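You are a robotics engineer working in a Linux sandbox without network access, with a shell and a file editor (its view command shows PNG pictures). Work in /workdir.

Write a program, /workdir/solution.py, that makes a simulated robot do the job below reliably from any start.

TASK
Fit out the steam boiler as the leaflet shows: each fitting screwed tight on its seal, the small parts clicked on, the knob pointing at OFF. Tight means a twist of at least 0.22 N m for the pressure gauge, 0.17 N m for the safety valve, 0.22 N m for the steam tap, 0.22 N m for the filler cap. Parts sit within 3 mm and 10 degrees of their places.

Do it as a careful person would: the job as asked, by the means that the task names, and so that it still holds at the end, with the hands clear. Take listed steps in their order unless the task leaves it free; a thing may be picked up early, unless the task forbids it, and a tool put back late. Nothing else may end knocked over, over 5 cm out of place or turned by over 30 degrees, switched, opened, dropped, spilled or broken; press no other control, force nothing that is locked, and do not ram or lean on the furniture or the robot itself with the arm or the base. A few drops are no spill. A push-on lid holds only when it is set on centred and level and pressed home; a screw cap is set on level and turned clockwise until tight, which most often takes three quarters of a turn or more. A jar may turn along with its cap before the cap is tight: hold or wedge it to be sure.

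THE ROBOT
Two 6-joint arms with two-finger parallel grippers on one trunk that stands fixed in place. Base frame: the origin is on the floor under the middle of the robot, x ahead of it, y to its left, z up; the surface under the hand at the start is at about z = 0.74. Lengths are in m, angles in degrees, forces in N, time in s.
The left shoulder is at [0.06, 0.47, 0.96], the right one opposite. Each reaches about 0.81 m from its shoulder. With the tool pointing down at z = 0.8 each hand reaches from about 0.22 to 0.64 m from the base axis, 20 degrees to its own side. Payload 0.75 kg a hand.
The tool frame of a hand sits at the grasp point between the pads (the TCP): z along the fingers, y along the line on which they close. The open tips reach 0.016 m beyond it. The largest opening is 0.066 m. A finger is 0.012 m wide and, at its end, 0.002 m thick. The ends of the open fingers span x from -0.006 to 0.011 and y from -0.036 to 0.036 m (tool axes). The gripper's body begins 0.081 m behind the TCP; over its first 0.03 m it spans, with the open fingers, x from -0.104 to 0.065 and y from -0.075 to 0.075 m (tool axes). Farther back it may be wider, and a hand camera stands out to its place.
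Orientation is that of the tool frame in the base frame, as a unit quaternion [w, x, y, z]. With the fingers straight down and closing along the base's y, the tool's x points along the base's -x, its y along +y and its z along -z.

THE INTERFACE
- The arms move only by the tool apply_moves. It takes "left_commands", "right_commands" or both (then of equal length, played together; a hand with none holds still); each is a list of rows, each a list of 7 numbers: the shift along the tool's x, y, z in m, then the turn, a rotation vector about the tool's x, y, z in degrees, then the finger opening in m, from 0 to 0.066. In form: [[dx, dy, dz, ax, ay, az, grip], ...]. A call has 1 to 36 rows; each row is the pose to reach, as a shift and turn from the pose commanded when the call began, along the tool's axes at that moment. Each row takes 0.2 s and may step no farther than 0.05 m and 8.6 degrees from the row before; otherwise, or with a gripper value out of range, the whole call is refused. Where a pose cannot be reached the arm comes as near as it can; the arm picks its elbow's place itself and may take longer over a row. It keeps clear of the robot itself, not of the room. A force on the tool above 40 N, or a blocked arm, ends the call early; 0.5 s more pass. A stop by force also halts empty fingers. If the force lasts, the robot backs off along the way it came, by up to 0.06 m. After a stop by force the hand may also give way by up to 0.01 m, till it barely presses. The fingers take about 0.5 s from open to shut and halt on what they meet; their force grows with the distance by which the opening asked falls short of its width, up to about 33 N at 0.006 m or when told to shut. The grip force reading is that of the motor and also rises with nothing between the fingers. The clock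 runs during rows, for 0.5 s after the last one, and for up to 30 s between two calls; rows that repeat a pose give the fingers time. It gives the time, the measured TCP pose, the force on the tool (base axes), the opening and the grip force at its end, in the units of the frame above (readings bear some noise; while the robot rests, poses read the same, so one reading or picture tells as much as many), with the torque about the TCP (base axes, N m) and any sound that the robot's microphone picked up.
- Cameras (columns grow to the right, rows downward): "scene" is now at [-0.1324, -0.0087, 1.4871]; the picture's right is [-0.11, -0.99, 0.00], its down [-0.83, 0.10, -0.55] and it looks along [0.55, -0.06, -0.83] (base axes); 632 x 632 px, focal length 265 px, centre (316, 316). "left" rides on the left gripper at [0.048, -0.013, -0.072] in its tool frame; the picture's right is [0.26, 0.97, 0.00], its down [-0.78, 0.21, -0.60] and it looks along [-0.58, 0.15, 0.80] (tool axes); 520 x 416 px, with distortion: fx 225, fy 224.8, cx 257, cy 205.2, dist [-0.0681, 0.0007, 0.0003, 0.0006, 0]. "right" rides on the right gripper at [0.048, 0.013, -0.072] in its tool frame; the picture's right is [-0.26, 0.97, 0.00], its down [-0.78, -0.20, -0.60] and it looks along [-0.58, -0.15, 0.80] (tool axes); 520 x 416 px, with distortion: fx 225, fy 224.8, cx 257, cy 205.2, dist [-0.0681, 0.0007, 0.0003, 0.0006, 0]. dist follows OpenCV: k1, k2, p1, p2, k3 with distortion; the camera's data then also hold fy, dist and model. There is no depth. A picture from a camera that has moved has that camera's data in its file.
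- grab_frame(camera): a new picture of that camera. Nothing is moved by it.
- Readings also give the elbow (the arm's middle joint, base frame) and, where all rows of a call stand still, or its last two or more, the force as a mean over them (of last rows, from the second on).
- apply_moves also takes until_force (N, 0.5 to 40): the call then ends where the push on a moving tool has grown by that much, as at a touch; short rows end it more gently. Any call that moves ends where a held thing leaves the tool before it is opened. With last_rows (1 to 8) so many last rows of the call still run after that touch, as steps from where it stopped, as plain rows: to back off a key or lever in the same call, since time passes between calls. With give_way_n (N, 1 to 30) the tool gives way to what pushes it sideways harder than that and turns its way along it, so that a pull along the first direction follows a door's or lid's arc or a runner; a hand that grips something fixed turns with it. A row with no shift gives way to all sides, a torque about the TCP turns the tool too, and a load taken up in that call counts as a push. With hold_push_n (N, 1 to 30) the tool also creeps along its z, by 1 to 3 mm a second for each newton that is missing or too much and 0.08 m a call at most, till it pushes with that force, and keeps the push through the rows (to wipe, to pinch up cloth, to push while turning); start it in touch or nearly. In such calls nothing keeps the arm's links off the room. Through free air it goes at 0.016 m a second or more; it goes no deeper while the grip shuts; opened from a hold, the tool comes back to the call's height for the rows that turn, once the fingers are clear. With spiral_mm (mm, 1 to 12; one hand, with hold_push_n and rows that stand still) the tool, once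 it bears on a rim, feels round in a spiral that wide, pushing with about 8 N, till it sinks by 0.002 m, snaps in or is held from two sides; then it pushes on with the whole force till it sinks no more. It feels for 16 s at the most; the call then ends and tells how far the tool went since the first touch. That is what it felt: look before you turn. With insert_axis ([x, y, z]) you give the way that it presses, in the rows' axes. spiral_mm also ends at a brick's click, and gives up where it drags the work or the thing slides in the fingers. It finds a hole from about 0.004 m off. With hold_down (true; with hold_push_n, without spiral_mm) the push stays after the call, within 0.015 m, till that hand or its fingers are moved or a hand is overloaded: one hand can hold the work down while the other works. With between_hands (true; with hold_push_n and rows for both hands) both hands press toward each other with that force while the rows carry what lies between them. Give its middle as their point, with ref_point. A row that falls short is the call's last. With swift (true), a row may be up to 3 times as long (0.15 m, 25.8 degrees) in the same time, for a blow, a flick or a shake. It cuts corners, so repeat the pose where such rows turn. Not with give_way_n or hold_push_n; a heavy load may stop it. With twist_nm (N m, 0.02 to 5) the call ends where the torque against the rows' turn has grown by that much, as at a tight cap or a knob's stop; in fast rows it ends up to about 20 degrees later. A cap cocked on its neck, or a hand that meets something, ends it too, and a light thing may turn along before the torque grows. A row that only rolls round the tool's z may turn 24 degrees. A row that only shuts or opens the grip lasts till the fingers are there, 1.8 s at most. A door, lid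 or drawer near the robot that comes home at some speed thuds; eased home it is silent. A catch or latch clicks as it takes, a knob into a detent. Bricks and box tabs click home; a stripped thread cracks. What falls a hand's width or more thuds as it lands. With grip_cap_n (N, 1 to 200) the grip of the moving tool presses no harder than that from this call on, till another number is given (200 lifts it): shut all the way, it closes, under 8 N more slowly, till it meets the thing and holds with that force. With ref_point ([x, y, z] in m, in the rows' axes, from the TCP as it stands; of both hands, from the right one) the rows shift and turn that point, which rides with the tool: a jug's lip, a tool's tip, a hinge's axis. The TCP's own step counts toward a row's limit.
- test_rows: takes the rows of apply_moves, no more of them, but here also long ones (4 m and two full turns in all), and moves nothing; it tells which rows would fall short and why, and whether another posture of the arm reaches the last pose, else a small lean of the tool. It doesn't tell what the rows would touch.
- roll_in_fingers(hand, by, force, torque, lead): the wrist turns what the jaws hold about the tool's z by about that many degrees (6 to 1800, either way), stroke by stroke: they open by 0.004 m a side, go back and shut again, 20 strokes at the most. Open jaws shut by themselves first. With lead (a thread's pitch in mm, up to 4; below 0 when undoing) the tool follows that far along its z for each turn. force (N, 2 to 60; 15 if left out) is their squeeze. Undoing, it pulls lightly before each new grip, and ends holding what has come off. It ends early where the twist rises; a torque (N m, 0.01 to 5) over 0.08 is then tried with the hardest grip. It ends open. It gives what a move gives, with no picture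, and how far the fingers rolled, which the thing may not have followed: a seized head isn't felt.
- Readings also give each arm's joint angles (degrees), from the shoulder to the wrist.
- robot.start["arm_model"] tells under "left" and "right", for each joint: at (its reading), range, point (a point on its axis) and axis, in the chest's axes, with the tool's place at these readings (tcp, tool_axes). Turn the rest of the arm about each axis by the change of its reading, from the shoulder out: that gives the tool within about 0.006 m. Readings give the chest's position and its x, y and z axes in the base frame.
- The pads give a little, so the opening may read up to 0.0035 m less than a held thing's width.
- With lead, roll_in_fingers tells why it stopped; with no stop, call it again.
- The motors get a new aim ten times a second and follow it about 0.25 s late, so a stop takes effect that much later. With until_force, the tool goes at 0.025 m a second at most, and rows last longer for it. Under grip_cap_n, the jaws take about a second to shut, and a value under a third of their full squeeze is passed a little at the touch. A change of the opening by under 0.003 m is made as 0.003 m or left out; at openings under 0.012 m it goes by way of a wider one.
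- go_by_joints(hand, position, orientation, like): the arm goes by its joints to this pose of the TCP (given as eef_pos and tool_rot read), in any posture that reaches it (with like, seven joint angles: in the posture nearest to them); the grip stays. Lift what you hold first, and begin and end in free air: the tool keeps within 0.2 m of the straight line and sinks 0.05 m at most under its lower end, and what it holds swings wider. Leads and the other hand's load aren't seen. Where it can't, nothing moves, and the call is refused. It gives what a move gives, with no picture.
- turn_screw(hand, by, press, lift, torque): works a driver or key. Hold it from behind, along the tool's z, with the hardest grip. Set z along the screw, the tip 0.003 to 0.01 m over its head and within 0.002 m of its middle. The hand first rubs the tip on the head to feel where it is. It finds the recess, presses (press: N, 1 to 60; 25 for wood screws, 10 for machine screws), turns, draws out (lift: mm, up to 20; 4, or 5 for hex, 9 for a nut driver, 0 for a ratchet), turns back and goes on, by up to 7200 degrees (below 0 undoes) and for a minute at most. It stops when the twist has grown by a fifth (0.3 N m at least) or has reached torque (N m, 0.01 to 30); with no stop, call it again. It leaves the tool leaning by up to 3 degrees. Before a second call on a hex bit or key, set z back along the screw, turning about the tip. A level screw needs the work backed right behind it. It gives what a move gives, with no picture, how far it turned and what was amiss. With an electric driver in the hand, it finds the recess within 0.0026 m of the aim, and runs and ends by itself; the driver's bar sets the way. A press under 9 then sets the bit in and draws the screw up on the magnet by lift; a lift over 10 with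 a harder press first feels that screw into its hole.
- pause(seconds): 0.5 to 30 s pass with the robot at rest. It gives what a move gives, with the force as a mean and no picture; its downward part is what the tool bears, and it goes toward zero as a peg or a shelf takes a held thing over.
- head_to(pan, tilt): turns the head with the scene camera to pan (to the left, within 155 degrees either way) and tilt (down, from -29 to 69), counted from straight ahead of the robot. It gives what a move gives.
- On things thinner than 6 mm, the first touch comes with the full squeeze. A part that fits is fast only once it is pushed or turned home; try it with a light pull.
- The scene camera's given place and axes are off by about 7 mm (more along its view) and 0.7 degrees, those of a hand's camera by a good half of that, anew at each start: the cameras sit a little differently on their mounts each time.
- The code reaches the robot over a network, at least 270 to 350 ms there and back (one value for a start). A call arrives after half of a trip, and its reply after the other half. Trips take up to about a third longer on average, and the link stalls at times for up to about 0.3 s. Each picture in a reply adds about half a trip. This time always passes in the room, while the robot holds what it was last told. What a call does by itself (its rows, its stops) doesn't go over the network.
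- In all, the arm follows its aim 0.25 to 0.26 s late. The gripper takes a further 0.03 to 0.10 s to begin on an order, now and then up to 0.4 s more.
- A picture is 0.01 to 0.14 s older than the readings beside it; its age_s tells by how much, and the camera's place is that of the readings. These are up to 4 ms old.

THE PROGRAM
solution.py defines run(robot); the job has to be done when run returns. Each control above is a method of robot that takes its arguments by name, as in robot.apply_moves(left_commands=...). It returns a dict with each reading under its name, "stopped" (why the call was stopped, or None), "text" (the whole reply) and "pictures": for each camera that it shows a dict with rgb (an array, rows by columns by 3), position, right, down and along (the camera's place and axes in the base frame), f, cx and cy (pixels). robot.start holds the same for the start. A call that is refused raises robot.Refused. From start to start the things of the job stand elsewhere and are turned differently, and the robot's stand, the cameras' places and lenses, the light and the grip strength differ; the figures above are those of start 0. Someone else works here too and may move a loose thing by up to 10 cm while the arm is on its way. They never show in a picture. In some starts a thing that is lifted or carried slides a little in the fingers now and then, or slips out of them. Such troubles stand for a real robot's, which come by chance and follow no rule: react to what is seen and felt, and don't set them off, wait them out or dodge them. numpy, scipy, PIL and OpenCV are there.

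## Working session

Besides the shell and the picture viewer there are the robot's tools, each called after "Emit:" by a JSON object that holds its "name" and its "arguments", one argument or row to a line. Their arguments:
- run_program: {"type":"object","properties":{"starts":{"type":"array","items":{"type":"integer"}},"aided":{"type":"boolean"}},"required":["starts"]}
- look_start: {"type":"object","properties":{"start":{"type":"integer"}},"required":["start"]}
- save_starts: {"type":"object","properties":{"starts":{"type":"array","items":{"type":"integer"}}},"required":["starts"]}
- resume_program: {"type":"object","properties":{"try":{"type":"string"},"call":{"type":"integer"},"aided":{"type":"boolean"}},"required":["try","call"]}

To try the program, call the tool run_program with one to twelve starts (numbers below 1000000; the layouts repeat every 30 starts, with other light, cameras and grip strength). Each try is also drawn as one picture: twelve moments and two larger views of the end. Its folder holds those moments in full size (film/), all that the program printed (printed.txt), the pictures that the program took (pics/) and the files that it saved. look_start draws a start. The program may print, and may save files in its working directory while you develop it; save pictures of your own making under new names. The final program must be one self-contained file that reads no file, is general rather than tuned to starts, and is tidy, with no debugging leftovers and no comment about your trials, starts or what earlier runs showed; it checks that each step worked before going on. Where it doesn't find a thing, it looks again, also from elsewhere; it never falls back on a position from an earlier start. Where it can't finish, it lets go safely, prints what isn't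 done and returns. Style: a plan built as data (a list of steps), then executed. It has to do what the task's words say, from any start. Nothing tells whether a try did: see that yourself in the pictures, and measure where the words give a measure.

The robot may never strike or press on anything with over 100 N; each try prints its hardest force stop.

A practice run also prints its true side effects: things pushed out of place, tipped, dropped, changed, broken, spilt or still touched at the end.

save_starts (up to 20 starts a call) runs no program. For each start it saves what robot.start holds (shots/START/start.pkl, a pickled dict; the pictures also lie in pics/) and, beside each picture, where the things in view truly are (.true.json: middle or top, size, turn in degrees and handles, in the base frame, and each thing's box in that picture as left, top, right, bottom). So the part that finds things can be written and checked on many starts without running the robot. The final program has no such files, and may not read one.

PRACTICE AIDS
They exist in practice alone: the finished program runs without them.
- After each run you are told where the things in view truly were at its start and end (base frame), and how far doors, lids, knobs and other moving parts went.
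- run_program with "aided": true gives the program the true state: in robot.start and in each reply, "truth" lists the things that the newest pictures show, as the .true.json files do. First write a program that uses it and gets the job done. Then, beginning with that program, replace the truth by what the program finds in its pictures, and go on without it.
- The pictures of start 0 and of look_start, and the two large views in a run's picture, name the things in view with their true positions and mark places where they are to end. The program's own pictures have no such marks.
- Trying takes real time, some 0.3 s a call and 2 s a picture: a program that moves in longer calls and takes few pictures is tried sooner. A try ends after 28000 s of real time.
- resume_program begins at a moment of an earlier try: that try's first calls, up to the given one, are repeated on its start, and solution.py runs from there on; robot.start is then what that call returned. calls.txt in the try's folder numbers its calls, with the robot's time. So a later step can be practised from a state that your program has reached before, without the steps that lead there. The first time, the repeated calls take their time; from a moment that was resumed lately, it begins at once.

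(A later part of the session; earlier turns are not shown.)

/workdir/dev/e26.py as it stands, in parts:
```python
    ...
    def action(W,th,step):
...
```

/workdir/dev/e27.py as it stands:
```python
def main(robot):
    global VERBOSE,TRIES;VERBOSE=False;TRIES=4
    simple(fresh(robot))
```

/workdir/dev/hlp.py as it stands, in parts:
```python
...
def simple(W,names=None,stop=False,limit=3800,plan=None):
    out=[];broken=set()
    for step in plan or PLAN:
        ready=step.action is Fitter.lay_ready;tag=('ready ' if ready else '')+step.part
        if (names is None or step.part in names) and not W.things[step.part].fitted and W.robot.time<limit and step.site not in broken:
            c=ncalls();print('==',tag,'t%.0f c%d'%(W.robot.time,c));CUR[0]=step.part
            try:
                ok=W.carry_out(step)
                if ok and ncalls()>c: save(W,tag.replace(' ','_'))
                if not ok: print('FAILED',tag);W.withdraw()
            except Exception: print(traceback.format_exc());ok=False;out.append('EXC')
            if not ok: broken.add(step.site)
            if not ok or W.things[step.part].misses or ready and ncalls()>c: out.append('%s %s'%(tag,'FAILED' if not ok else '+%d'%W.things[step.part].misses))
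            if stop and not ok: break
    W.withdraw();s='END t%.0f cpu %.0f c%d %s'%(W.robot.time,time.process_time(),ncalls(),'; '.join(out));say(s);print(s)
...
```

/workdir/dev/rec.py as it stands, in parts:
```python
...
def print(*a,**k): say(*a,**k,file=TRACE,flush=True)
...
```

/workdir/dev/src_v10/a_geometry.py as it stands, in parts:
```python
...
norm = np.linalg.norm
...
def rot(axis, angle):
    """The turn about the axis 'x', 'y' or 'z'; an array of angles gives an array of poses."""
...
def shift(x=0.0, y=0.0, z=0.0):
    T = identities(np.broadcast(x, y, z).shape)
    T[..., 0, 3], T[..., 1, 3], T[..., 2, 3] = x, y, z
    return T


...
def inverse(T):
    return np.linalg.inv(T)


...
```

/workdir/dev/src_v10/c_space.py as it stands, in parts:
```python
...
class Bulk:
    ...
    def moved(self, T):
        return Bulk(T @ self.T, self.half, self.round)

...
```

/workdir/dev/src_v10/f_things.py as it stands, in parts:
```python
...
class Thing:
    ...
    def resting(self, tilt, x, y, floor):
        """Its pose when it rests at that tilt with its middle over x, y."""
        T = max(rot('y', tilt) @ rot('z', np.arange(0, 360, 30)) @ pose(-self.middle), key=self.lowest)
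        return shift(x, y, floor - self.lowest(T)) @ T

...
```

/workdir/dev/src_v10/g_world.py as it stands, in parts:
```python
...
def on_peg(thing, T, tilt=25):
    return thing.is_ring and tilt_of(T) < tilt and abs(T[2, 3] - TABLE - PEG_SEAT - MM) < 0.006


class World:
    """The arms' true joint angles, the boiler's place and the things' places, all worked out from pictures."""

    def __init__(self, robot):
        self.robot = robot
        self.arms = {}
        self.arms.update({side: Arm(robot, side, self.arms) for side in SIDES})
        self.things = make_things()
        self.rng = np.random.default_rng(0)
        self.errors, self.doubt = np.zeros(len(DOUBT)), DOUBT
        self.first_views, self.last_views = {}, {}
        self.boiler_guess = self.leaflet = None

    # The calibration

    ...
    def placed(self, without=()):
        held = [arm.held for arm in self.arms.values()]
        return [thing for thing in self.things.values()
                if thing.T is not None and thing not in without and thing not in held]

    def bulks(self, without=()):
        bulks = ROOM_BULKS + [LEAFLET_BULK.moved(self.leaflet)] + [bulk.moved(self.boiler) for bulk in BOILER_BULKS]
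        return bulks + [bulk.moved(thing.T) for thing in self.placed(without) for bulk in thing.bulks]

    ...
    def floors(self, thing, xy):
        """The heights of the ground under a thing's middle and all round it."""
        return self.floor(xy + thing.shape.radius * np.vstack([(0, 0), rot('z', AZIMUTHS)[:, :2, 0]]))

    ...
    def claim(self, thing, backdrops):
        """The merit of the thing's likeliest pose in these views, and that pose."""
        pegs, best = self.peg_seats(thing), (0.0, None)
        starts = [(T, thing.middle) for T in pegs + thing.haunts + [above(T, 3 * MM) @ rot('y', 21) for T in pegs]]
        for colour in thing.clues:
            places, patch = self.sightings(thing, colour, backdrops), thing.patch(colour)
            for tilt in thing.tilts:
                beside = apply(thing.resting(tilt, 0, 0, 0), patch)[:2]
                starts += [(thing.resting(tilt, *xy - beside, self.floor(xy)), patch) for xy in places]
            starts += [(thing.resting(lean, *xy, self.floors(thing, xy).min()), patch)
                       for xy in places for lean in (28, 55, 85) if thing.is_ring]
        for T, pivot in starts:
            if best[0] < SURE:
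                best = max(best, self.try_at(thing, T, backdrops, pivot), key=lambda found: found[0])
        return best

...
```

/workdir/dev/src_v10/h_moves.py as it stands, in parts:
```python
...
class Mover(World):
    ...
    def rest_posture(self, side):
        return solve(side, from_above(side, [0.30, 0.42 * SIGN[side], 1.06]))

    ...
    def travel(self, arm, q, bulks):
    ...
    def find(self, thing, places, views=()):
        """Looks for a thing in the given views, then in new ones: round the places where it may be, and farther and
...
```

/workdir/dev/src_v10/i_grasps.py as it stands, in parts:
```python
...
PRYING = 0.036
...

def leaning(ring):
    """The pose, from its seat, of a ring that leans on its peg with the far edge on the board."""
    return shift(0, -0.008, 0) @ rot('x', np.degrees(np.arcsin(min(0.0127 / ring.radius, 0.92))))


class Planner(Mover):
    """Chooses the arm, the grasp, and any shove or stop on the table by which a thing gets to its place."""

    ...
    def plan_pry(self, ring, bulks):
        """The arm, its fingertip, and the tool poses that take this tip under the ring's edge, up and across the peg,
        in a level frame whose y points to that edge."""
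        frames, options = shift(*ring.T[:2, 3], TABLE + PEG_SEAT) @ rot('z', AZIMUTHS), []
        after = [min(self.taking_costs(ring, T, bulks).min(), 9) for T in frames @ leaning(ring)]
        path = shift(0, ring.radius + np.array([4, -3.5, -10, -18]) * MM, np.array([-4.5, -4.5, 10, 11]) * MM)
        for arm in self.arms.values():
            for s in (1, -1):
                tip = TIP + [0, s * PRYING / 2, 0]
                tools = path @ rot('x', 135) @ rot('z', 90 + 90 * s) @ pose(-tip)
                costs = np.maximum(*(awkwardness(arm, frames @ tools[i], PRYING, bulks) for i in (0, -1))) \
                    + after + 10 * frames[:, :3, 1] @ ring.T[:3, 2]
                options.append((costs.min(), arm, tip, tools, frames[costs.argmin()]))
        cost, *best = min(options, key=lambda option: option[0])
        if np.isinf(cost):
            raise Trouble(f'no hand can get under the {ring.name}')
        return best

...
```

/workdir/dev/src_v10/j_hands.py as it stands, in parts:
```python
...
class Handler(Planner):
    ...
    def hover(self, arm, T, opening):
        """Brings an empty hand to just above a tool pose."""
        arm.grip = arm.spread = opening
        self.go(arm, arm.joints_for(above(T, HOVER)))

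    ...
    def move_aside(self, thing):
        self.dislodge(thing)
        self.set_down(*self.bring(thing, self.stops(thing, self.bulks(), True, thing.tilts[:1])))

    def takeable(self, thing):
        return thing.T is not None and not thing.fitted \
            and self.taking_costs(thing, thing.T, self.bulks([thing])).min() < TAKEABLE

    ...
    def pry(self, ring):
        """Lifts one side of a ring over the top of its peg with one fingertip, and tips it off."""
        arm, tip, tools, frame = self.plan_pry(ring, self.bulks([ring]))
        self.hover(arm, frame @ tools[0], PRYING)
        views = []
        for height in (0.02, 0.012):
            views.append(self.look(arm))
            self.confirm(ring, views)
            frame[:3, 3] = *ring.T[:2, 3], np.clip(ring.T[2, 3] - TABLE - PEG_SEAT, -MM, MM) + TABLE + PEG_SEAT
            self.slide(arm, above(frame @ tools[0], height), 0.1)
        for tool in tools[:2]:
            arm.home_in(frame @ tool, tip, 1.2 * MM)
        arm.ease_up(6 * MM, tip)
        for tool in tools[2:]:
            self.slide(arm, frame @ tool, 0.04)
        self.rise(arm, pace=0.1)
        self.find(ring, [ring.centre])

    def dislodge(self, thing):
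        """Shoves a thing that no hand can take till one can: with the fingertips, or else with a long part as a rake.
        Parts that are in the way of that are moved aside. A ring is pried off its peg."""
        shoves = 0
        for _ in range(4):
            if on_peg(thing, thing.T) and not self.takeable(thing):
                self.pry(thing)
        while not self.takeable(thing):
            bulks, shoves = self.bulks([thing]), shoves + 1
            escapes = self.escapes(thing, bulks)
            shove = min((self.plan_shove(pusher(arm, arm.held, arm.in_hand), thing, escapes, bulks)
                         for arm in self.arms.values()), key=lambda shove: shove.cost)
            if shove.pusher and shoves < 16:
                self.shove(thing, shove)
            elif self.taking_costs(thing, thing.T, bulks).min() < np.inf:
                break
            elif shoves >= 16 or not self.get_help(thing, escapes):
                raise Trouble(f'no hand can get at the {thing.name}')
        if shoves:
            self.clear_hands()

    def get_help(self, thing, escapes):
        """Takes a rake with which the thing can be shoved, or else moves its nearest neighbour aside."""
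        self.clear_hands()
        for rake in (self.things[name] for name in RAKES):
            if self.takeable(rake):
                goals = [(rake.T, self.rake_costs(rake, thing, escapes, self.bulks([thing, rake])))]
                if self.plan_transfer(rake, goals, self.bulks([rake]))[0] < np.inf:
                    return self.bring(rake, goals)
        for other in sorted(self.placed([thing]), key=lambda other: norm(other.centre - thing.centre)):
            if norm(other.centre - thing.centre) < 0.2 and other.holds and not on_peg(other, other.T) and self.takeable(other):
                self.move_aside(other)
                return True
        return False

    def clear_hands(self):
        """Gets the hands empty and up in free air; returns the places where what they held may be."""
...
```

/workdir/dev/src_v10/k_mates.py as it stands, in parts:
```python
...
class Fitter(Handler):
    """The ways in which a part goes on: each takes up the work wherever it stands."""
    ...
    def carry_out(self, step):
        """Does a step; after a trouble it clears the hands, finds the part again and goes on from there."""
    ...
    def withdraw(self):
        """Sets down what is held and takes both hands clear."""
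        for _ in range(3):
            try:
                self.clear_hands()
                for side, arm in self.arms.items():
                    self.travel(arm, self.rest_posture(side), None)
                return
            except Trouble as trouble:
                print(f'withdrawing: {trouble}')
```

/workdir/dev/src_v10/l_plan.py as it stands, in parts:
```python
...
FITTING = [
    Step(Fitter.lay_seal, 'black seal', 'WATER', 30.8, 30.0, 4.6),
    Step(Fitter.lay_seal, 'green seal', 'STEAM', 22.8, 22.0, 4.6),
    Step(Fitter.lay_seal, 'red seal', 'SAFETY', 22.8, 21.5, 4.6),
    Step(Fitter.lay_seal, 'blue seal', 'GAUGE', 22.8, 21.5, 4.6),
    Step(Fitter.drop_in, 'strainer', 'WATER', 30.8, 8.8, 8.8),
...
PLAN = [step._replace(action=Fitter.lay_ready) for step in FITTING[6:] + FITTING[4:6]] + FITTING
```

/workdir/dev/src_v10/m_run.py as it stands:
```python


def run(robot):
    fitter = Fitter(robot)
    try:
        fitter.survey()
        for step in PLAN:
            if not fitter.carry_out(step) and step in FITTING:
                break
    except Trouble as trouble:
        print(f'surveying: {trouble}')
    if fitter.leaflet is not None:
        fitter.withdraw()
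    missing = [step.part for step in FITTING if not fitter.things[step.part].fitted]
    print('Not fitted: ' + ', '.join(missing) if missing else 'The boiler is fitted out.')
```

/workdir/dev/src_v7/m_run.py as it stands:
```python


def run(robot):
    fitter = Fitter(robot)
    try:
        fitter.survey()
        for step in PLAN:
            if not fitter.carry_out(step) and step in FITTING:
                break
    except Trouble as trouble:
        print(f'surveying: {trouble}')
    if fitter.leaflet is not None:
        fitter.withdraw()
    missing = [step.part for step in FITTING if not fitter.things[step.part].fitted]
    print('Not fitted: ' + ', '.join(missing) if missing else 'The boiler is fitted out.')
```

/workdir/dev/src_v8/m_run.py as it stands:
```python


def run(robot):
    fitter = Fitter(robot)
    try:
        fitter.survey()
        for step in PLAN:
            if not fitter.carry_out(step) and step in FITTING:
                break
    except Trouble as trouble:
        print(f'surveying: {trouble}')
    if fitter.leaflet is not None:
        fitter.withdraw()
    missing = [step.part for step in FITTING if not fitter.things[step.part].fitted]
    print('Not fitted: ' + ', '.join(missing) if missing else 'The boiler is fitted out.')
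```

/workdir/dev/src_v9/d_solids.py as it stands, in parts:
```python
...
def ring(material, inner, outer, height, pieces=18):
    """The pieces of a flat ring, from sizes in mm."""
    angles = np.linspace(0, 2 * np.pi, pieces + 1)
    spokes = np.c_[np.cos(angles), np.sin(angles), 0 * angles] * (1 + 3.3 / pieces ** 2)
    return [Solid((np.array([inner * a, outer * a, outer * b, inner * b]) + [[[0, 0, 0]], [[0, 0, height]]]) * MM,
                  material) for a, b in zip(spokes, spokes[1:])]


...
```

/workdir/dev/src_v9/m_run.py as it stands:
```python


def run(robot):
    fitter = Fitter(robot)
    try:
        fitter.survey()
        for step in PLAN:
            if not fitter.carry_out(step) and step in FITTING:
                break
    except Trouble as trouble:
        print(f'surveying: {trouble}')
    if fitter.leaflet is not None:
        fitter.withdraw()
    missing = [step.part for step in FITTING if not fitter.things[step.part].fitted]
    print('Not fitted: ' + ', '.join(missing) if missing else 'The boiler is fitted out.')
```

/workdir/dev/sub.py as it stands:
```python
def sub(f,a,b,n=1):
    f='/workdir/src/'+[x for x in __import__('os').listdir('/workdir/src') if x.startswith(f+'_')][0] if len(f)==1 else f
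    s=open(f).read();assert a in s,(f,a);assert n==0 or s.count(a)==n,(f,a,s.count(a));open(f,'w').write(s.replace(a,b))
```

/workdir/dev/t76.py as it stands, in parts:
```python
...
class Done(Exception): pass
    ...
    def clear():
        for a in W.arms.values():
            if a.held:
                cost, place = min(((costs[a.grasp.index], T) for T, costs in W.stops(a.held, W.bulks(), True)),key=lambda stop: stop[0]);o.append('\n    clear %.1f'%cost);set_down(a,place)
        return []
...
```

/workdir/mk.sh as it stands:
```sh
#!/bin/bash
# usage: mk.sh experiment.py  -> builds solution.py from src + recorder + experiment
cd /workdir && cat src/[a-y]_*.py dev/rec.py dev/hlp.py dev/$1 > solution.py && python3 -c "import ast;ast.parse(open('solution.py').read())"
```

```bash
cd /workdir/dev && cat > ed1.py <<'EOF'
from sub import sub
# leaning ring start
sub('i','''def leaning(ring):
    """The pose, from its seat, of a ring that leans on its peg with the far edge on the board."""
    return shift(0, -0.008, 0) @ rot('x', np.degrees(np.arcsin(min(0.0127 / ring.radius, 0.92))))


''','')
sub('g','''class World:
''','''def leaning(ring):
    """The pose, from its seat, of a ring that leans on its peg with the far edge on the board."""
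    return shift(0, -0.008, 0) @ rot('x', np.degrees(np.arcsin(min(0.0127 / ring.radius, 0.92))))


class World:
''')
sub('g','''        for colour in thing.clues:
''','''        starts += [(T @ leaning(thing), inverse(leaning(thing))[:3, 3]) for T in pegs]
        for colour in thing.clues:
''')
sub('g','''            starts += [(thing.resting(lean, *xy, self.floors(thing, xy).min()), patch)
                       for xy in places for lean in (28, 55, 85) if thing.is_ring]''','''            starts += [(thing.resting(lean, *xy, floor), patch) for xy in places if thing.is_ring
                       for floor in np.unique(self.floors(thing, xy))[:2] for lean in (28, 55, 85)]''')
sub('g','''        self.boiler_guess = self.leaflet = None
''','''        self.boiler_guess = self.leaflet = None
        self.dragged = np.zeros(3)  # how far prying has shifted the seal board
''')
sub('i','''                    + after + 10 * frames[:, :3, 1] @ ring.T[:3, 2]''','''                    + after + frames[:, :3, 1] @ (10 * ring.T[:3, 2] - 2500 * norm(self.dragged) * self.dragged)''')
sub('j','''        arm, tip, tools, frame = self.plan_pry(ring, self.bulks([ring]))
        self.hover(arm, frame @ tools[0], PRYING)
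        views = []
''','''        arm, tip, tools, frame = self.plan_pry(ring, self.bulks([ring]))
        self.hover(arm, frame @ tools[0], PRYING)
        views, board = [], self.things['seal board']
''')
sub('j','''        self.find(ring, [ring.centre])
''','''        before = board.centre
        self.find(ring, [ring.centre])
        self.dragged += board.centre - before
''')
sub('j','''        shoves = 0
        for _ in range(4):
            if on_peg(thing, thing.T) and not self.takeable(thing):
                self.pry(thing)
''','''        shoves, moved = 0, [thing]
        for _ in range(4):
            if on_peg(thing, thing.T) and not self.takeable(thing):
                self.pry(thing)
''')
sub('j','''not self.get_help(thing, escapes):''','''not self.get_help(thing, escapes, moved):''')
sub('j','''    def get_help(self, thing, escapes):
        """Takes a rake with which the thing can be shoved, or else moves its nearest neighbour aside."""''','''    def get_help(self, thing, escapes, moved):
        """Takes a rake with which the thing can be shoved, or else moves one more of its neighbours aside."""''')
sub('j','''sorted(self.placed([thing]), key=lambda other: norm(other.centre - thing.centre)):''','''sorted(self.placed(moved), key=lambda other: norm(other.centre - thing.centre)):''')
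sub('j','''                self.move_aside(other)
                return True''','''                moved.append(other)
                self.move_aside(other)
                return True''')
sub('k','''        """Sets down what is held and takes both hands clear."""
        for _ in range(3):
            try:
                self.clear_hands()
                for side, arm in self.arms.items():
                    self.travel(arm, self.rest_posture(side), None)
                return
            except Trouble as trouble:
                print(f'withdrawing: {trouble}')
''','''        """Sets down what is held and takes both hands clear."""
        self.clear_hands()
        for side, arm in self.arms.items():
            self.travel(arm, self.rest_posture(side), None)
''')
open('../src/m_run.py','w').write('''

def attempt(action):
    for _ in range(3):
        try:
            action()
            return True
        except Trouble as trouble:
            print(f'{action.__name__}: {trouble}')
    return False


def run(robot):
    fitter = Fitter(robot)
    if attempt(fitter.survey):
        for step in PLAN:
            if not fitter.carry_out(step) and step in FITTING:
                break
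        attempt(fitter.withdraw)
    missing = [step.part for step in FITTING if not fitter.things[step.part].fitted]
    print('Not fitted: ' + ', '.join(missing) if missing else 'The boiler is fitted out.')
''')
EOF
python3 ed1.py && sed -i 's/W.withdraw()/attempt(W.withdraw)/g' hlp.py && cat t76.py | head -60; cat cases.py | head -40; cat e29.py
```

```text
from cases import *
CASES=['070_start60','070_start61','070_start62','070_start64','070_start65','070_start69','070_start70','070_start71','070_start74','070_start76','070_start78','070_start79','069_start42','069_start37']
class Done(Exception): pass
for s in sys.argv[1:]:
    W=case(s);t=time.process_time();o=[]
    W.report_escape=lambda th,esc,sh:o.append('\n    esc %s n%d %s'%(th.name,len(esc),sh.pusher and '%.1f %s %s way %.0f'%(sh.cost,sh.pusher.arm.side,'rake' if sh.pusher.width else 'tips',heading(sh.way))))
    W.report_plan=lambda th,cost,g,place,final:o.append('\n    plan %s %.1f %s hold %d final %s'%(th.name,cost,g.arm.side,th.holds.index(g.hold),final))
    def take(th,g): g.arm.held,g.arm.grasp,g.arm.in_hand=th,g,inverse(g.tool)
    def set_down(arm,place,looking=True): arm.held.T=place;arm.held=None
    def shove(th,sh): th.T=pose(sh.way*.022)@th.T
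    def clear():
        for a in W.arms.values():
            if a.held:
                cost, place = min(((costs[a.grasp.index], T) for T, costs in W.stops(a.held, W.bulks(), True)),key=lambda stop: stop[0]);o.append('\n    clear %.1f'%cost);set_down(a,place)
        return []
    W.take,W.set_down,W.shove,W.clear_hands=take,set_down,shove,clear
    for step in PLAN[:10]:
        n=len(o)
        try: W.lay_ready(W.things[step.part],step)
        except Trouble as e: o.append('\n    TROUBLE %s'%e);clear()
        if len(o)>n: o.insert(n,'\n  '+step.part)
    print(s,'t%.0f'%(time.process_time()-t),''.join(o),flush=True)
from lay import *
def case(tag):
    if '_' in str(tag):
        r=R();r.start=pickle.load(open('/workdir/shots/0/start.pkl','rb'));W=Fitter(r)
        d=pickle.load(open('/workdir/runs/%s/ck_survey.pkl'%tag,'rb'));W.adopt(d['errors'],d['doubt']);W.boiler_guess,W.leaflet=d['boiler_guess'],d['leaflet']
        for n,(T,f) in d['things'].items(): W.things[n].T=T
        return W
    return layout(int(tag),Fitter)[0]
COL={RED:(0,0,255),GREEN:(0,160,0),BLUE:(255,0,0),BRASS:(0,170,220),STEEL:(150,150,150),BLACK:(0,0,0),PALE:(200,120,200),WOOD:(150,200,230)}
def draw(W,title='',mark=(),size=(500,260),k=380):
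    im=np.full((size[1],size[0],3),255,np.uint8)
    f=lambda p:np.c_[size[0]/2-p[:,1]*k,size[1]-(p[:,0]-.2)*k].round().astype(np.int32)
    for b in [LEAFLET_BULK.moved(W.leaflet)]+[x.moved(W.boiler) for x in BOILER_BULKS]: cv2.polylines(im,[cv2.convexHull(f(b.surface()))],True,(90,90,90))
    for th in W.placed():
        for b in th.bulks: cv2.fillPoly(im,[cv2.convexHull(f(b.moved(th.T).surface()))],COL[th.colour])
    for n in mark: cv2.circle(im,tuple(f(W.things[n].centre[None])[0].tolist()),17,(255,0,255),1)
    for s in SIDES:
        for r in(.6,.7): cv2.circle(im,tuple(f(SHOULDER[s][None])[0].tolist()),int(r*k),(210,210,210))
    cv2.putText(im,title,(3,14),0,.42,(0,0,0),1);cv2.rectangle(im,(0,0),(size[0]-1,size[1]-1),0);return im
def main(robot):
    global VERBOSE,TRIES;VERBOSE=False;TRIES=3
    simple(fresh(robot),limit=850)
```

```bash
cd /workdir && ./mk.sh e27.py
```

```text
(no output)
```

Emit:
{"name": "run_program", "arguments": {
  "starts": [63,65,66,68,69,73,75,77],
  "aided": true
}}

```text
start 63: the program ran to its end; ended at 2866 s after 1569 calls; force stops 1, the hardest at 40 N; side effects: none; picture: runs/083_start63/film.png
truly, at the start (base frame, m): blue seal middle [0.525, 0.284, 0.764], turned -96.0 degrees; red seal middle [0.518, 0.215, 0.764], turned -96.0 degrees; green seal middle [0.6, 0.277, 0.764], turned -96.0 degrees; black seal middle [0.593, 0.207, 0.764], turned -96.0 degrees; strainer middle [0.365, 0.198, 0.759], turned -171.0 degrees; pressure gauge middle [0.68, -0.437, 0.762], turned -82.0 degrees; safety valve middle [0.655, -0.26, 0.753], turned 134.0 degrees; steam tap middle [0.36, -0.508, 0.751], turned -130.0 degrees; filler cap middle [0.564, -0.52, 0.763], turned -152.0 degrees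; red handwheel middle [0.465, -0.489, 0.748], turned -86.0 degrees; green lamp lens middle [0.403, 0.263, 0.748], turned -41.0 degrees; heat knob middle [0.363, -0.137, 0.75], turned -179.0 degrees; blue outlet stopper middle [0.347, 0.147, 0.75], turned 113.0 degrees; stopper stand middle [0.355, -0.255, 0.75], turned -90.0 degrees; seal board middle [0.561, 0.246, 0.754], turned -96.0 degrees; fitting board middle [0.537, -0.354, 0.75], turned -99.0 degrees
truly, at the end (base frame, m): red seal middle [0.544, -0.045, 0.847], turned -148.0 degrees; green seal middle [0.544, -0.145, 0.847], turned -101.0 degrees; pressure gauge middle [0.545, 0.055, 0.871], turned -131.0 degrees; safety valve middle [0.545, -0.045, 0.882], turned 143.0 degrees; steam tap middle [0.549, -0.14, 0.877], turned 51.0 degrees; filler cap middle [0.453, 0.055, 0.872], turned -7.0 degrees; red handwheel middle [0.545, -0.145, 0.904], turned -106.0 degrees; red lamp lens middle [0.479, -0.015, 0.849], turned -82.0 degrees; green lamp lens middle [0.433, -0.015, 0.849], turned -130.0 degrees; heat knob middle [0.45, -0.08, 0.85], turned -90.0 degrees; blue outlet stopper middle [0.453, -0.15, 0.862], turned 131.0 degrees; stopper stand middle [0.355, -0.255, 0.75], turned -90.0 degrees; fitting board middle [0.537, -0.354, 0.75], turned -99.0 degrees; seal board middle [0.56, 0.238, 0.754], turned -96.0 degrees
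END t2866 cpu 104 c1569 pressure gauge +1; red handwheel +1

start 65: the program ran to its end; ended at 3245 s after 1636 calls; force stops 0; side effects: none; picture: runs/083_start65/film.png
truly, at the start (base frame, m): blue seal middle [0.488, 0.408, 0.764], turned -101.0 degrees; red seal middle [0.475, 0.34, 0.764], turned -101.0 degrees; green seal middle [0.562, 0.394, 0.764], turned -101.0 degrees; black seal middle [0.549, 0.326, 0.764], turned -101.0 degrees; strainer middle [0.343, 0.398, 0.759], turned -115.0 degrees; pressure gauge middle [0.604, -0.074, 0.762], turned -105.0 degrees; safety valve middle [0.354, -0.378, 0.753], turned -91.0 degrees; steam tap middle [0.525, -0.177, 0.751], turned 84.0 degrees; filler cap middle [0.359, -0.439, 0.763], turned -54.0 degrees; red handwheel middle [0.306, -0.247, 0.748], turned 153.0 degrees; red lamp lens middle [0.296, 0.169, 0.748], turned 131.0 degrees; heat knob middle [0.724, -0.221, 0.75], turned 177.0 degrees; blue outlet stopper middle [0.383, -0.137, 0.75], turned 97.0 degrees; stopper stand middle [0.305, -0.155, 0.75], turned -90.0 degrees; fitting board middle [0.439, -0.294, 0.75], turned -81.0 degrees; seal board middle [0.521, 0.366, 0.754], turned -101.0 degrees
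truly, at the end (base frame, m): blue seal middle [0.494, 0.155, 0.847], turned -14.0 degrees; red seal middle [0.494, 0.056, 0.847], turned 65.0 degrees; green seal middle [0.494, -0.045, 0.847], turned -178.0 degrees; black seal middle [0.403, 0.154, 0.847], turned -74.0 degrees; pressure gauge middle [0.495, 0.155, 0.871], turned 66.0 degrees; safety valve middle [0.495, 0.055, 0.882], turned 93.0 degrees; steam tap middle [0.498, -0.04, 0.877], turned 65.0 degrees; filler cap middle [0.403, 0.155, 0.872], turned 115.0 degrees; red handwheel middle [0.306, -0.247, 0.748], turned 153.0 degrees; red lamp lens middle [0.429, 0.085, 0.849], turned -6.0 degrees; green lamp lens middle [0.383, 0.085, 0.849], turned 77.0 degrees; heat knob middle [0.4, 0.02, 0.85], turned -90.0 degrees; blue outlet stopper middle [0.403, -0.05, 0.862], turned 146.0 degrees; fitting board middle [0.439, -0.294, 0.75], turned -82.0 degrees; seal board middle [0.513, 0.368, 0.754], turned -101.0 degrees; stopper stand middle [0.305, -0.155, 0.75], turned -90.0 degrees
END t3244 cpu 167 c1636 ready pressure gauge +1; ready green lens +0; blue seal +1; steam tap FAILED

start 66: the program ran to its end; ended at 2884 s after 1452 calls; force stops 0; side effects: none; picture: runs/083_start66/film.png
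truly, at the start (base frame, m): blue seal middle [0.369, 0.36, 0.764], turned -82.0 degrees; red seal middle [0.379, 0.291, 0.764], turned -82.0 degrees; green seal middle [0.444, 0.371, 0.764], turned -82.0 degrees; black seal middle [0.453, 0.301, 0.764], turned -82.0 degrees; strainer middle [0.544, 0.359, 0.759], turned 143.0 degrees; pressure gauge middle [0.355, -0.367, 0.762], turned 95.0 degrees; safety valve middle [0.306, -0.061, 0.753], turned -47.0 degrees; steam tap middle [0.54, -0.257, 0.751], turned -2.0 degrees; filler cap middle [0.491, -0.14, 0.765], turned -169.0 degrees; red handwheel middle [0.359, -0.097, 0.748], turned -2.0 degrees; red lamp lens middle [0.606, 0.454, 0.748], turned 83.0 degrees; green lamp lens middle [0.337, 0.102, 0.748], turned 2.0 degrees; heat knob middle [0.454, -0.316, 0.75], turned -66.0 degrees; blue outlet stopper middle [0.436, -0.208, 0.75], turned -48.0 degrees; stopper stand middle [0.355, -0.155, 0.75], turned -90.0 degrees; seal board middle [0.414, 0.331, 0.754], turned -82.0 degrees
truly, at the end (base frame, m): blue seal middle [0.545, 0.156, 0.847], turned 60.0 degrees; red seal middle [0.545, 0.055, 0.847], turned 29.0 degrees; green seal middle [0.546, -0.044, 0.847], turned -69.0 degrees; pressure gauge middle [0.545, 0.155, 0.871], turned -98.0 degrees; safety valve middle [0.545, 0.055, 0.882], turned -115.0 degrees; steam tap middle [0.545, -0.039, 0.877], turned 90.0 degrees; filler cap middle [0.453, 0.155, 0.872], turned -172.0 degrees; red handwheel middle [0.545, -0.045, 0.904], turned 75.0 degrees; red lamp lens middle [0.479, 0.085, 0.849], turned 96.0 degrees; green lamp lens middle [0.433, 0.085, 0.849], turned -72.0 degrees; heat knob middle [0.45, 0.02, 0.85], turned -91.0 degrees; blue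 outlet stopper middle [0.453, -0.05, 0.862], turned 170.0 degrees; seal board middle [0.41, 0.327, 0.754], turned -83.0 degrees; stopper stand middle [0.355, -0.155, 0.75], turned -90.0 degrees
END t2884 cpu 116 c1452 strainer +1; steam tap +2

start 68: the program ran to its end; ended at 2443 s after 1338 calls; force stops 0; side effects: none; picture: runs/083_start68/film.png
truly, at the start (base frame, m): blue seal middle [0.461, 0.338, 0.764], turned -113.0 degrees; red seal middle [0.434, 0.273, 0.764], turned -113.0 degrees; green seal middle [0.53, 0.309, 0.764], turned -113.0 degrees; black seal middle [0.503, 0.245, 0.764], turned -113.0 degrees; strainer middle [0.337, 0.265, 0.759], turned -64.0 degrees; pressure gauge middle [0.551, -0.24, 0.762], turned 22.0 degrees; safety valve middle [0.395, -0.408, 0.753], turned -116.0 degrees; steam tap middle [0.416, -0.492, 0.751], turned -12.0 degrees; filler cap middle [0.597, -0.401, 0.769], turned 41.0 degrees; red handwheel middle [0.309, -0.341, 0.748], turned -155.0 degrees; red lamp lens middle [0.276, -0.067, 0.748], turned -156.0 degrees; green lamp lens middle [0.323, 0.324, 0.748], turned 58.0 degrees; heat knob middle [0.376, -0.297, 0.75], turned -114.0 degrees; blue outlet stopper middle [0.481, -0.502, 0.75], turned 137.0 degrees; stopper stand middle [0.305, -0.255, 0.75], turned -90.0 degrees; fitting board middle [0.5, -0.355, 0.75], turned -90.0 degrees
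truly, at the end (base frame, m): black seal middle [0.403, 0.055, 0.847], turned 154.0 degrees; pressure gauge middle [0.495, 0.055, 0.871], turned -2.0 degrees; safety valve middle [0.495, -0.045, 0.882], turned -160.0 degrees; steam tap middle [0.5, -0.141, 0.877], turned 36.0 degrees; filler cap middle [0.403, 0.055, 0.872], turned 102.0 degrees; red handwheel middle [0.495, -0.145, 0.904], turned -45.0 degrees; red lamp lens middle [0.429, -0.015, 0.849], turned 155.0 degrees; green lamp lens middle [0.383, -0.015, 0.849], turned 111.0 degrees; heat knob middle [0.4, -0.08, 0.85], turned -91.0 degrees; blue outlet stopper middle [0.403, -0.15, 0.862], turned 139.0 degrees; stopper stand middle [0.305, -0.255, 0.75], turned -90.0 degrees; fitting board middle [0.5, -0.355, 0.75], turned -90.0 degrees; seal board middle [0.487, 0.293, 0.754], turned -112.0 degrees
END t2443 cpu 103 c1338

start 69: the program ran to its end; ended at 2651 s after 1353 calls; force stops 2, the hardest at 52 N; side effects: none; picture: runs/083_start69/film.png
truly, at the start (base frame, m): red seal middle [0.525, 0.375, 0.764], turned -107.0 degrees; black seal middle [0.597, 0.353, 0.764], turned -107.0 degrees; strainer middle [0.372, 0.312, 0.759], turned 167.0 degrees; pressure gauge middle [0.661, -0.211, 0.762], turned -45.0 degrees; safety valve middle [0.371, -0.292, 0.753], turned 14.0 degrees; steam tap middle [0.643, -0.147, 0.751], turned -45.0 degrees; filler cap middle [0.45, -0.418, 0.763], turned -107.0 degrees; red handwheel middle [0.421, -0.223, 0.748], turned 87.0 degrees; red lamp lens middle [0.307, 0.256, 0.748], turned 25.0 degrees; green lamp lens middle [0.352, 0.105, 0.748], turned -60.0 degrees; heat knob middle [0.636, -0.382, 0.75], turned -34.0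 degrees; blue outlet stopper middle [0.379, -0.095, 0.75], turned -140.0 degrees; stopper stand middle [0.355, -0.155, 0.75], turned -90.0 degrees; seal board middle [0.574, 0.397, 0.754], turned -107.0 degrees; fitting board middle [0.55, -0.255, 0.75], turned -90.0 degrees
truly, at the end (base frame, m): blue seal middle [0.545, 0.155, 0.847], turned -142.0 degrees; red seal middle [0.544, 0.056, 0.847], turned 176.0 degrees; green seal middle [0.546, -0.046, 0.86], turned 45.0 degrees; pressure gauge middle [0.326, 0.099, 0.762], turned 77.0 degrees; safety valve middle [0.545, 0.055, 0.882], turned -157.0 degrees; steam tap middle [0.343, -0.012, 0.751], turned -85.0 degrees; filler cap middle [0.453, 0.155, 0.872], turned -51.0 degrees; red handwheel middle [0.421, -0.223, 0.748], turned 87.0 degrees; red lamp lens middle [0.479, 0.085, 0.849], turned -65.0 degrees; green lamp lens middle [0.433, 0.085, 0.849], turned -94.0 degrees; heat knob middle [0.45, 0.02, 0.85], turned -91.0 degrees; blue outlet stopper middle [0.453, -0.05, 0.862], turned 159.0 degrees; stopper stand middle [0.355, -0.155, 0.75], turned -90.0 degrees; seal board middle [0.572, 0.386, 0.754], turned -109.0 degrees; fitting board middle [0.55, -0.255, 0.75], turned -90.0 degrees
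END t2650 cpu 237 c1353 green seal FAILED; pressure gauge FAILED; green lens +1

start 73: the program ran to its end; ended at 2189 s after 1160 calls; force stops 0; side effects: none; picture: runs/083_start73/film.png
truly, at the start (base frame, m): blue seal middle [0.466, 0.304, 0.764], turned -96.0 degrees; red seal middle [0.46, 0.234, 0.764], turned -96.0 degrees; green seal middle [0.541, 0.296, 0.764], turned -96.0 degrees; black seal middle [0.534, 0.227, 0.764], turned -96.0 degrees; strainer middle [0.274, 0.373, 0.759], turned 41.0 degrees; pressure gauge middle [0.711, -0.369, 0.762], turned -5.0 degrees; safety valve middle [0.575, -0.265, 0.758], turned 86.0 degrees; steam tap middle [0.482, -0.289, 0.761], turned 127.0 degrees; filler cap middle [0.566, -0.499, 0.763], turned 171.0 degrees; red handwheel middle [0.352, -0.327, 0.748], turned 49.0 degrees; red lamp lens middle [0.374, 0.172, 0.748], turned 49.0 degrees; green lamp lens middle [0.596, 0.124, 0.748], turned 55.0 degrees; heat knob middle [0.338, -0.476, 0.75], turned 135.0 degrees; blue outlet stopper middle [0.586, -0.189, 0.75], turned -80.0 degrees; fitting board middle [0.5, -0.355, 0.75], turned -90.0 degrees; stopper stand middle [0.305, -0.255, 0.75], turned -90.0 degrees
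truly, at the end (base frame, m): blue seal middle [0.496, 0.054, 0.847], turned 91.0 degrees; black seal middle [0.404, 0.054, 0.847], turned 135.0 degrees; pressure gauge middle [0.495, 0.055, 0.871], turned 14.0 degrees; safety valve middle [0.495, -0.045, 0.882], turned -174.0 degrees; steam tap middle [0.482, -0.29, 0.761], turned 126.0 degrees; filler cap middle [0.403, 0.055, 0.872], turned 152.0 degrees; red handwheel middle [0.352, -0.327, 0.748], turned 49.0 degrees; red lamp lens middle [0.429, -0.015, 0.849], turned 76.0 degrees; green lamp lens middle [0.383, -0.015, 0.849], turned -150.0 degrees; heat knob middle [0.4, -0.08, 0.85], turned -90.0 degrees; blue outlet stopper middle [0.403, -0.15, 0.862], turned 118.0 degrees; stopper stand middle [0.305, -0.255, 0.75], turned -90.0 degrees; fitting board middle [0.5, -0.356, 0.75], turned -90.0 degrees; seal board middle [0.504, 0.264, 0.754], turned -96.0 degrees
END t2188 cpu 145 c1160 ready blue stopper +0; green seal FAILED

start 75: the program ran to its end; ended at 2908 s after 1535 calls; force stops 0; side effects: none; picture: runs/083_start75/film.png
truly, at the start (base frame, m): blue seal middle [0.443, 0.341, 0.764], turned -85.0 degrees; red seal middle [0.449, 0.272, 0.764], turned -85.0 degrees; green seal middle [0.518, 0.348, 0.764], turned -85.0 degrees; black seal middle [0.523, 0.278, 0.764], turned -85.0 degrees; strainer middle [0.336, 0.214, 0.759], turned 31.0 degrees; pressure gauge middle [0.306, -0.06, 0.762], turned 142.0 degrees; safety valve middle [0.448, -0.229, 0.753], turned 105.0 degrees; steam tap middle [0.419, -0.442, 0.751], turned 64.0 degrees; filler cap middle [0.291, -0.376, 0.763], turned 170.0 degrees; red handwheel middle [0.582, -0.503, 0.748], turned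 -18.0 degrees; red lamp lens middle [0.274, 0.042, 0.748], turned 52.0 degrees; green lamp lens middle [0.407, 0.193, 0.748], turned 29.0 degrees; heat knob middle [0.372, -0.345, 0.75], turned 140.0 degrees; blue outlet stopper middle [0.656, -0.178, 0.75], turned 98.0 degrees; stopper stand middle [0.305, -0.255, 0.75], turned -90.0 degrees; seal board middle [0.486, 0.31, 0.754], turned -85.0 degrees
truly, at the end (base frame, m): green seal middle [0.495, -0.145, 0.847], turned -127.0 degrees; black seal middle [0.402, 0.055, 0.847], turned 145.0 degrees; pressure gauge middle [0.495, 0.055, 0.871], turned 126.0 degrees; safety valve middle [0.495, -0.045, 0.882], turned -53.0 degrees; steam tap middle [0.499, -0.14, 0.877], turned 48.0 degrees; filler cap middle [0.403, 0.055, 0.872], turned 154.0 degrees; red handwheel middle [0.495, -0.145, 0.904], turned -105.0 degrees; red lamp lens middle [0.429, -0.015, 0.849], turned 57.0 degrees; green lamp lens middle [0.383, -0.015, 0.849], turned -98.0 degrees; heat knob middle [0.4, -0.08, 0.85], turned -90.0 degrees; blue outlet stopper middle [0.403, -0.15, 0.862], turned 158.0 degrees; stopper stand middle [0.305, -0.255, 0.75], turned -90.0 degrees; seal board middle [0.472, 0.304, 0.754], turned -84.0 degrees; fitting board middle [0.505, -0.325, 0.75], turned -80.0 degrees
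END t2908 cpu 143 c1535 ready safety valve +0; green seal +2; filler cap +1

start 77: the program ran to its end; ended at 2492 s after 1307 calls; force stops 1, the hardest at 40 N; side effects: none; picture: runs/083_start77/film.png
truly, at the start (base frame, m): blue seal middle [0.38, 0.309, 0.764], turned -82.0 degrees; red seal middle [0.39, 0.24, 0.764], turned -82.0 degrees; green seal middle [0.454, 0.319, 0.764], turned -82.0 degrees; black seal middle [0.464, 0.25, 0.764], turned -82.0 degrees; strainer middle [0.487, 0.415, 0.759], turned 53.0 degrees; pressure gauge middle [0.587, -0.222, 0.762], turned -86.0 degrees; safety valve middle [0.572, -0.362, 0.763], turned 40.0 degrees; steam tap middle [0.635, -0.504, 0.751], turned -139.0 degrees; filler cap middle [0.344, -0.39, 0.763], turned 74.0 degrees; red handwheel middle [0.344, -0.103, 0.748], turned 24.0 degrees; red lamp lens middle [0.345, -0.014, 0.748], turned 101.0 degrees; green lamp lens middle [0.348, 0.067, 0.748], turned 67.0 degrees; heat knob middle [0.421, -0.255, 0.75], turned 79.0 degrees; blue outlet stopper middle [0.531, -0.246, 0.75], turned 49.0 degrees; stopper stand middle [0.355, -0.255, 0.75], turned -90.0 degrees; seal board middle [0.424, 0.28, 0.754], turned -82.0 degrees
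truly, at the end (base frame, m): blue seal middle [0.545, 0.055, 0.847], turned 60.0 degrees; red seal middle [0.544, -0.044, 0.847], turned 118.0 degrees; pressure gauge middle [0.545, 0.055, 0.871], turned -146.0 degrees; safety valve middle [0.545, -0.045, 0.882], turned -114.0 degrees; steam tap middle [0.548, -0.14, 0.877], turned 59.0 degrees; filler cap middle [0.453, 0.055, 0.872], turned -160.0 degrees; red handwheel middle [0.545, -0.145, 0.904], turned 59.0 degrees; red lamp lens middle [0.479, -0.015, 0.849], turned 151.0 degrees; green lamp lens middle [0.433, -0.015, 0.849], turned 66.0 degrees; heat knob middle [0.45, -0.08, 0.85], turned -90.0 degrees; blue outlet stopper middle [0.453, -0.15, 0.862], turned 90.0 degrees; stopper stand middle [0.355, -0.255, 0.75], turned -90.0 degrees; seal board middle [0.42, 0.279, 0.754], turned -82.0 degrees; fitting board middle [0.577, -0.396, 0.75], turned -85.0 degrees
END t2492 cpu 110 c1307 green seal +1; steam tap +1
```

```bash
cd /workdir/dev && python3 br.py 083 | grep -E '^#|<|\|' | cut -c1-600
```

```text
#63
 pressure gauge: c993 r0@45 H |!! 1031 stopped in row 2 (right hand): the force o <the right arm was stopped: stopped in > set760/63 c1052 l0@33 H rub
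 red handwheel: c1198 r0@15 H rub <sits badly in the hand> set748/0 c1284 r0@23 H P-0.3*
#65
 ready pressure gauge: shove762/0 c72 r0@53 H <the arm cannot reach that far> set761/70
 blue seal: c611 l0@0 U764/0 <has stayed where it was> c641 l0@15 H S863/2 P7.0 S854/1 P-0.2 S847/0
 steam tap: c1041 r0@6 H set751/95 c1065 r0@50 <is not where it was> c1078 r0@44 H <does not come tight> <the fingers missed > <the fingers missed >
#66
 strainer: c413 l0@0 <the strainer is not where it was> c424 l0@15 H S868/0
 steam tap: c715 r0@51 H rub <does not come tight> <the fingers missed >
#68
#69
 green seal: c153 pry763/59 <no hand can get at > c187 l3@13 H set742/0 c222 r0@30 H <the right arm was stopped: stopped in > c251 r1@37 H S860/151 <is not on its stud> c329 l3@45 |!! 345 stopped in row 2 (left hand): the force on  <the left arm was stopped: stopped in r>
 pressure gauge: c825 r0@28 H set762/0 c852 l0@15 H <the left arm was stopped: stopped in r> c902 r0@37 H set751/95 <no hand can get at > <is nowhere to be seen>
 green lens: c1014 l0@23 |!! 1019 stopped in row 8 (left hand): the force on <the left arm was stopped: stopped in r> c1029 l0@30 H rub P-1.8 P-0.2*
#73
 green seal: c221 pry763/59 c249 l0@30 H set748/0 <no hand can get at > c288 l0@0 H set748/0 <no hand can get at > c327 l0@0 H set748/0 <no hand can get at > c364 l0@0 H set748/0 <no hand can get at >
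#75
 green seal: c221 pry763/59 c248 l0@7 H set748/0 <no hand can get at > c283 l3@13 H set742/0 c317 l0@8 H set742/0 c348 r0@7 H S861/25 <the right arm was stopped: stopped in > c426 r3@31 H set742/0 c451 r1@7 H S851/13 P0.6 S847/0
 filler cap: c733 r0@30 <is not where it was> c747 r0@30 H rub
#77
 green seal: c156 pry763/59 c182 l3@13 |!! 199 stopped in row 1 (left hand): the force on  H set742/0 c216 r1@15 <the fingers missed > c239 r0@15 H S859/27 P-1.4 S847/0
 steam tap: c808 r0@51 <is not where it was> c822 r0@37 H
```

```bash
cd /workdir/runs && sec(){ awk -v p="== $2" 'index($0,"==")==1{on=index($0,p)==1} on' 083_start$1/trace.txt | cut -c1-170; }; sec 65 'steam tap' | tail -n +8; sec 66 'steam tap'
```

```text
  held c1089 w23.5 g29 [0.61] [-1.   0.   0.2  0.8  0.3  0.1] [0.451, -0.453, 0.787] y151.0 t96
   sight c1101 [ 0.2 -0.  14.4 -0.4 -0. ] [0.6] [0.498, -0.04, 0.896] y60.0 t1
  sink c1108 n6 [ 0.4 -0.   0.5 -2.2 -0.2] w23.6 F9 [0.498, -0.038, 0.882] y62.0 t3 
  strokes c1110 right 105 lean 38
  turn 105 g30 M 0.37  0.881] y-42.0 t0 
  turn 105 g30 M 0.41 0.881] y-147.0 t0 
  turn 105 g30 M 0.41  0.88] y108.0 t0 
  turn 105 g30 M 0.37  0.88] y2.0 t0 
  turn 105 g30 M 0.43  0.88] y-102.0 t0 
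  turn 105 g30 M 0.38  0.879] y156.0 t0 
  turn 105 g30 M 0.36 0.879] y51.0 t0 
  turn 105 g30 M 0.42 0.878] y-55.0 t0 
  turn 105 g31 M 0.41  0.878] y-161.0 t0 
  turn 105 g30 M 0.38  0.878] y95.0 t0 
  turn 105 g30 M 0.55  0.877] y68.0 t0 
  turn 105 g29 M 0.51  0.877] y68.0 t0 
  turn 105 g30 M 0.46  0.877] y67.0 t0 
  turn 105 g30 M 0.49  0.877] y67.0 t0 
  turn 105 g30 M 0.52  0.877] y67.0 t0 
  turn 60 g30 M 0.55  0.877] y66.0 t0 
  turn 60 g30 M 0.52  0.877] y66.0 t0 
  turn 60 g30 M 0.48  0.877] y66.0 t0 
  turn 60 g30 M 0.53  0.877] y66.0 t0 
  turn 60 g30 M 0.55  0.877] y66.0 t0 
  turn 60 g30 M 0.52  0.877] y65.0 t0 
  turn 60 g30 M 0.53 0.877] y65.0 t0 
steam tap, try 2: the steam tap does not come tight
  strokes c1221 right 105 lean 38
  turn 105 g30 M 0.53 0.877] y65.0 t0 
steam tap, try 3: the fingers missed the steam tap
  strokes c1251 right 105 lean 38
  turn 105 g30 M 0.56 0.877] y65.0 t0 
steam tap, try 4: the fingers missed the steam tap
FAILED steam tap
== steam tap t1343 c715
 take steam tap c715 right hold 0 lean 51 [0.54, -0.257, 0.751] y-2.0 t95
  held c729 w23.2 g33 [0.67] [  0.3  -0.1   0.9 -10.7   3.6  11.7] [0.54, -0.258, 0.786] y-2.0 t95
   sight c742 [-0.1 -0.9 12.5 -0.7  0.2] [0.7] [0.544, -0.041, 0.898] y88.0 t2
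  sink c750 n5 [ 1.  -0.2  6.  -1.1 -0.2] w23.2 F7 [0.545, -0.04, 0.892] y89.0 t3 
  rub n3 [-1.1  1.2]
  sink c753 n0 [-0.9 -0.8  0.3 -1.4  0.4] w23.2 F2 [0.543, -0.039, 0.886] y89.0 t3 
  strokes c755 right 90 lean 38
  turn 90 g33 M 0.30  0.881] y-1.0 t0 
  turn 90 g34 M 0.33  0.881] y-91.0 t0 
  turn 90 g33 M 0.32  0.881] y179.0 t0 
  turn 90 g34 M 0.30  0.88] y88.0 t0 
  turn 90 g33 M 0.32  0.88] y-4.0 t0 
  turn 90 g33 M 0.29  0.88] y-95.0 t0 
  turn 90 g34 M 0.29  0.879] y174.0 t0 
  turn 90 g33 M 0.30  0.879] y83.0 t0 
  turn 90 g33 M 0.33  0.878] y-7.0 t0 
  turn 90 g33 M 0.29  0.878] y-98.0 t0 
  turn 90 g33 M 0.34  0.878] y172.0 t0 
  turn 90 g33 M 0.39  0.877] y96.0 t0 
  turn 90 g33 M 0.24  0.877] y96.0 t0 
  turn 90 g33 M 0.39  0.877] y95.0 t0 
  turn 90 g33 M 0.43  0.877] y95.0 t0 
  turn 90 g33 M 0.25  0.877] y95.0 t0 
  turn 60 g33 M 0.44  0.877] y95.0 t0 
  turn 60 g33 M 0.35  0.877] y95.0 t0 
  turn 60 g33 M 0.40  0.877] y94.0 t0 
  turn 60 g33 M 0.40  0.877] y94.0 t0 
  turn 60 g33 M 0.40  0.877] y94.0 t0 
  turn 60 g33 M 0.37  0.877] y94.0 t0 
  turn 60 g33 M 0.40  0.877] y94.0 t0 
steam tap, try 1: the steam tap does not come tight
  strokes c868 right 75 lean 38
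  turn 75 g33 M 0.29  0.877] y94.0 t0 
  turn 75 g33 M 0.25  0.877] y94.0 t0 
steam tap, try 2: the fingers missed the steam tap
  strokes c903 right 75 lean 38
  turn 75 g33 M 0.48  0.877] y93.0 t0 
  turn 75 g32 M 0.25  0.877] y93.0 t0 
  turn 75 g33 M 0.30  0.877] y93.0 t0 
  turn 75 g33 M 0.30  0.877] y93.0 t0 
  turn 75 g33 M 0.37  0.877] y93.0 t0 
  turn 75 g34 M 0.35  0.877] y93.0 t0 
  turn 75 g33 M 0.31  0.877] y93.0 t0 
  turn 75 g33 M 0.54  0.877] y92.0 t0 
  turn 2 g33 M -0.32  0.877] y92.0 t0 pose is now the measured one
  turn 75 g34 M 0.49  0.877] y92.0 t0 
  turn 75 g32 M 0.52  0.877] y92.0 t0 
  turn 75 g33 M 0.52  0.877] y92.0 t0 
  turn 75 g32 M 0.53  0.877] y92.0 t0 
  turn 75 g33 M 0.52  0.877] y91.0 t0 
  turn 75 g33 M 0.51  0.877] y91.0 t0 
  turn 75 g33 M 0.55  0.877] y91.0 t0 
  turn 75 g33 M 0.55  0.877] y91.0 t0 
  turn 75 g32 M 0.54  0.877] y91.0 t0 
  turn 75 g33 M 0.59  0.877] y90.0 t0 
  turn 8 g33 M -0.19  0.877] y90.0 t0 pose is now the measured one
ck steam_tap 1017
```

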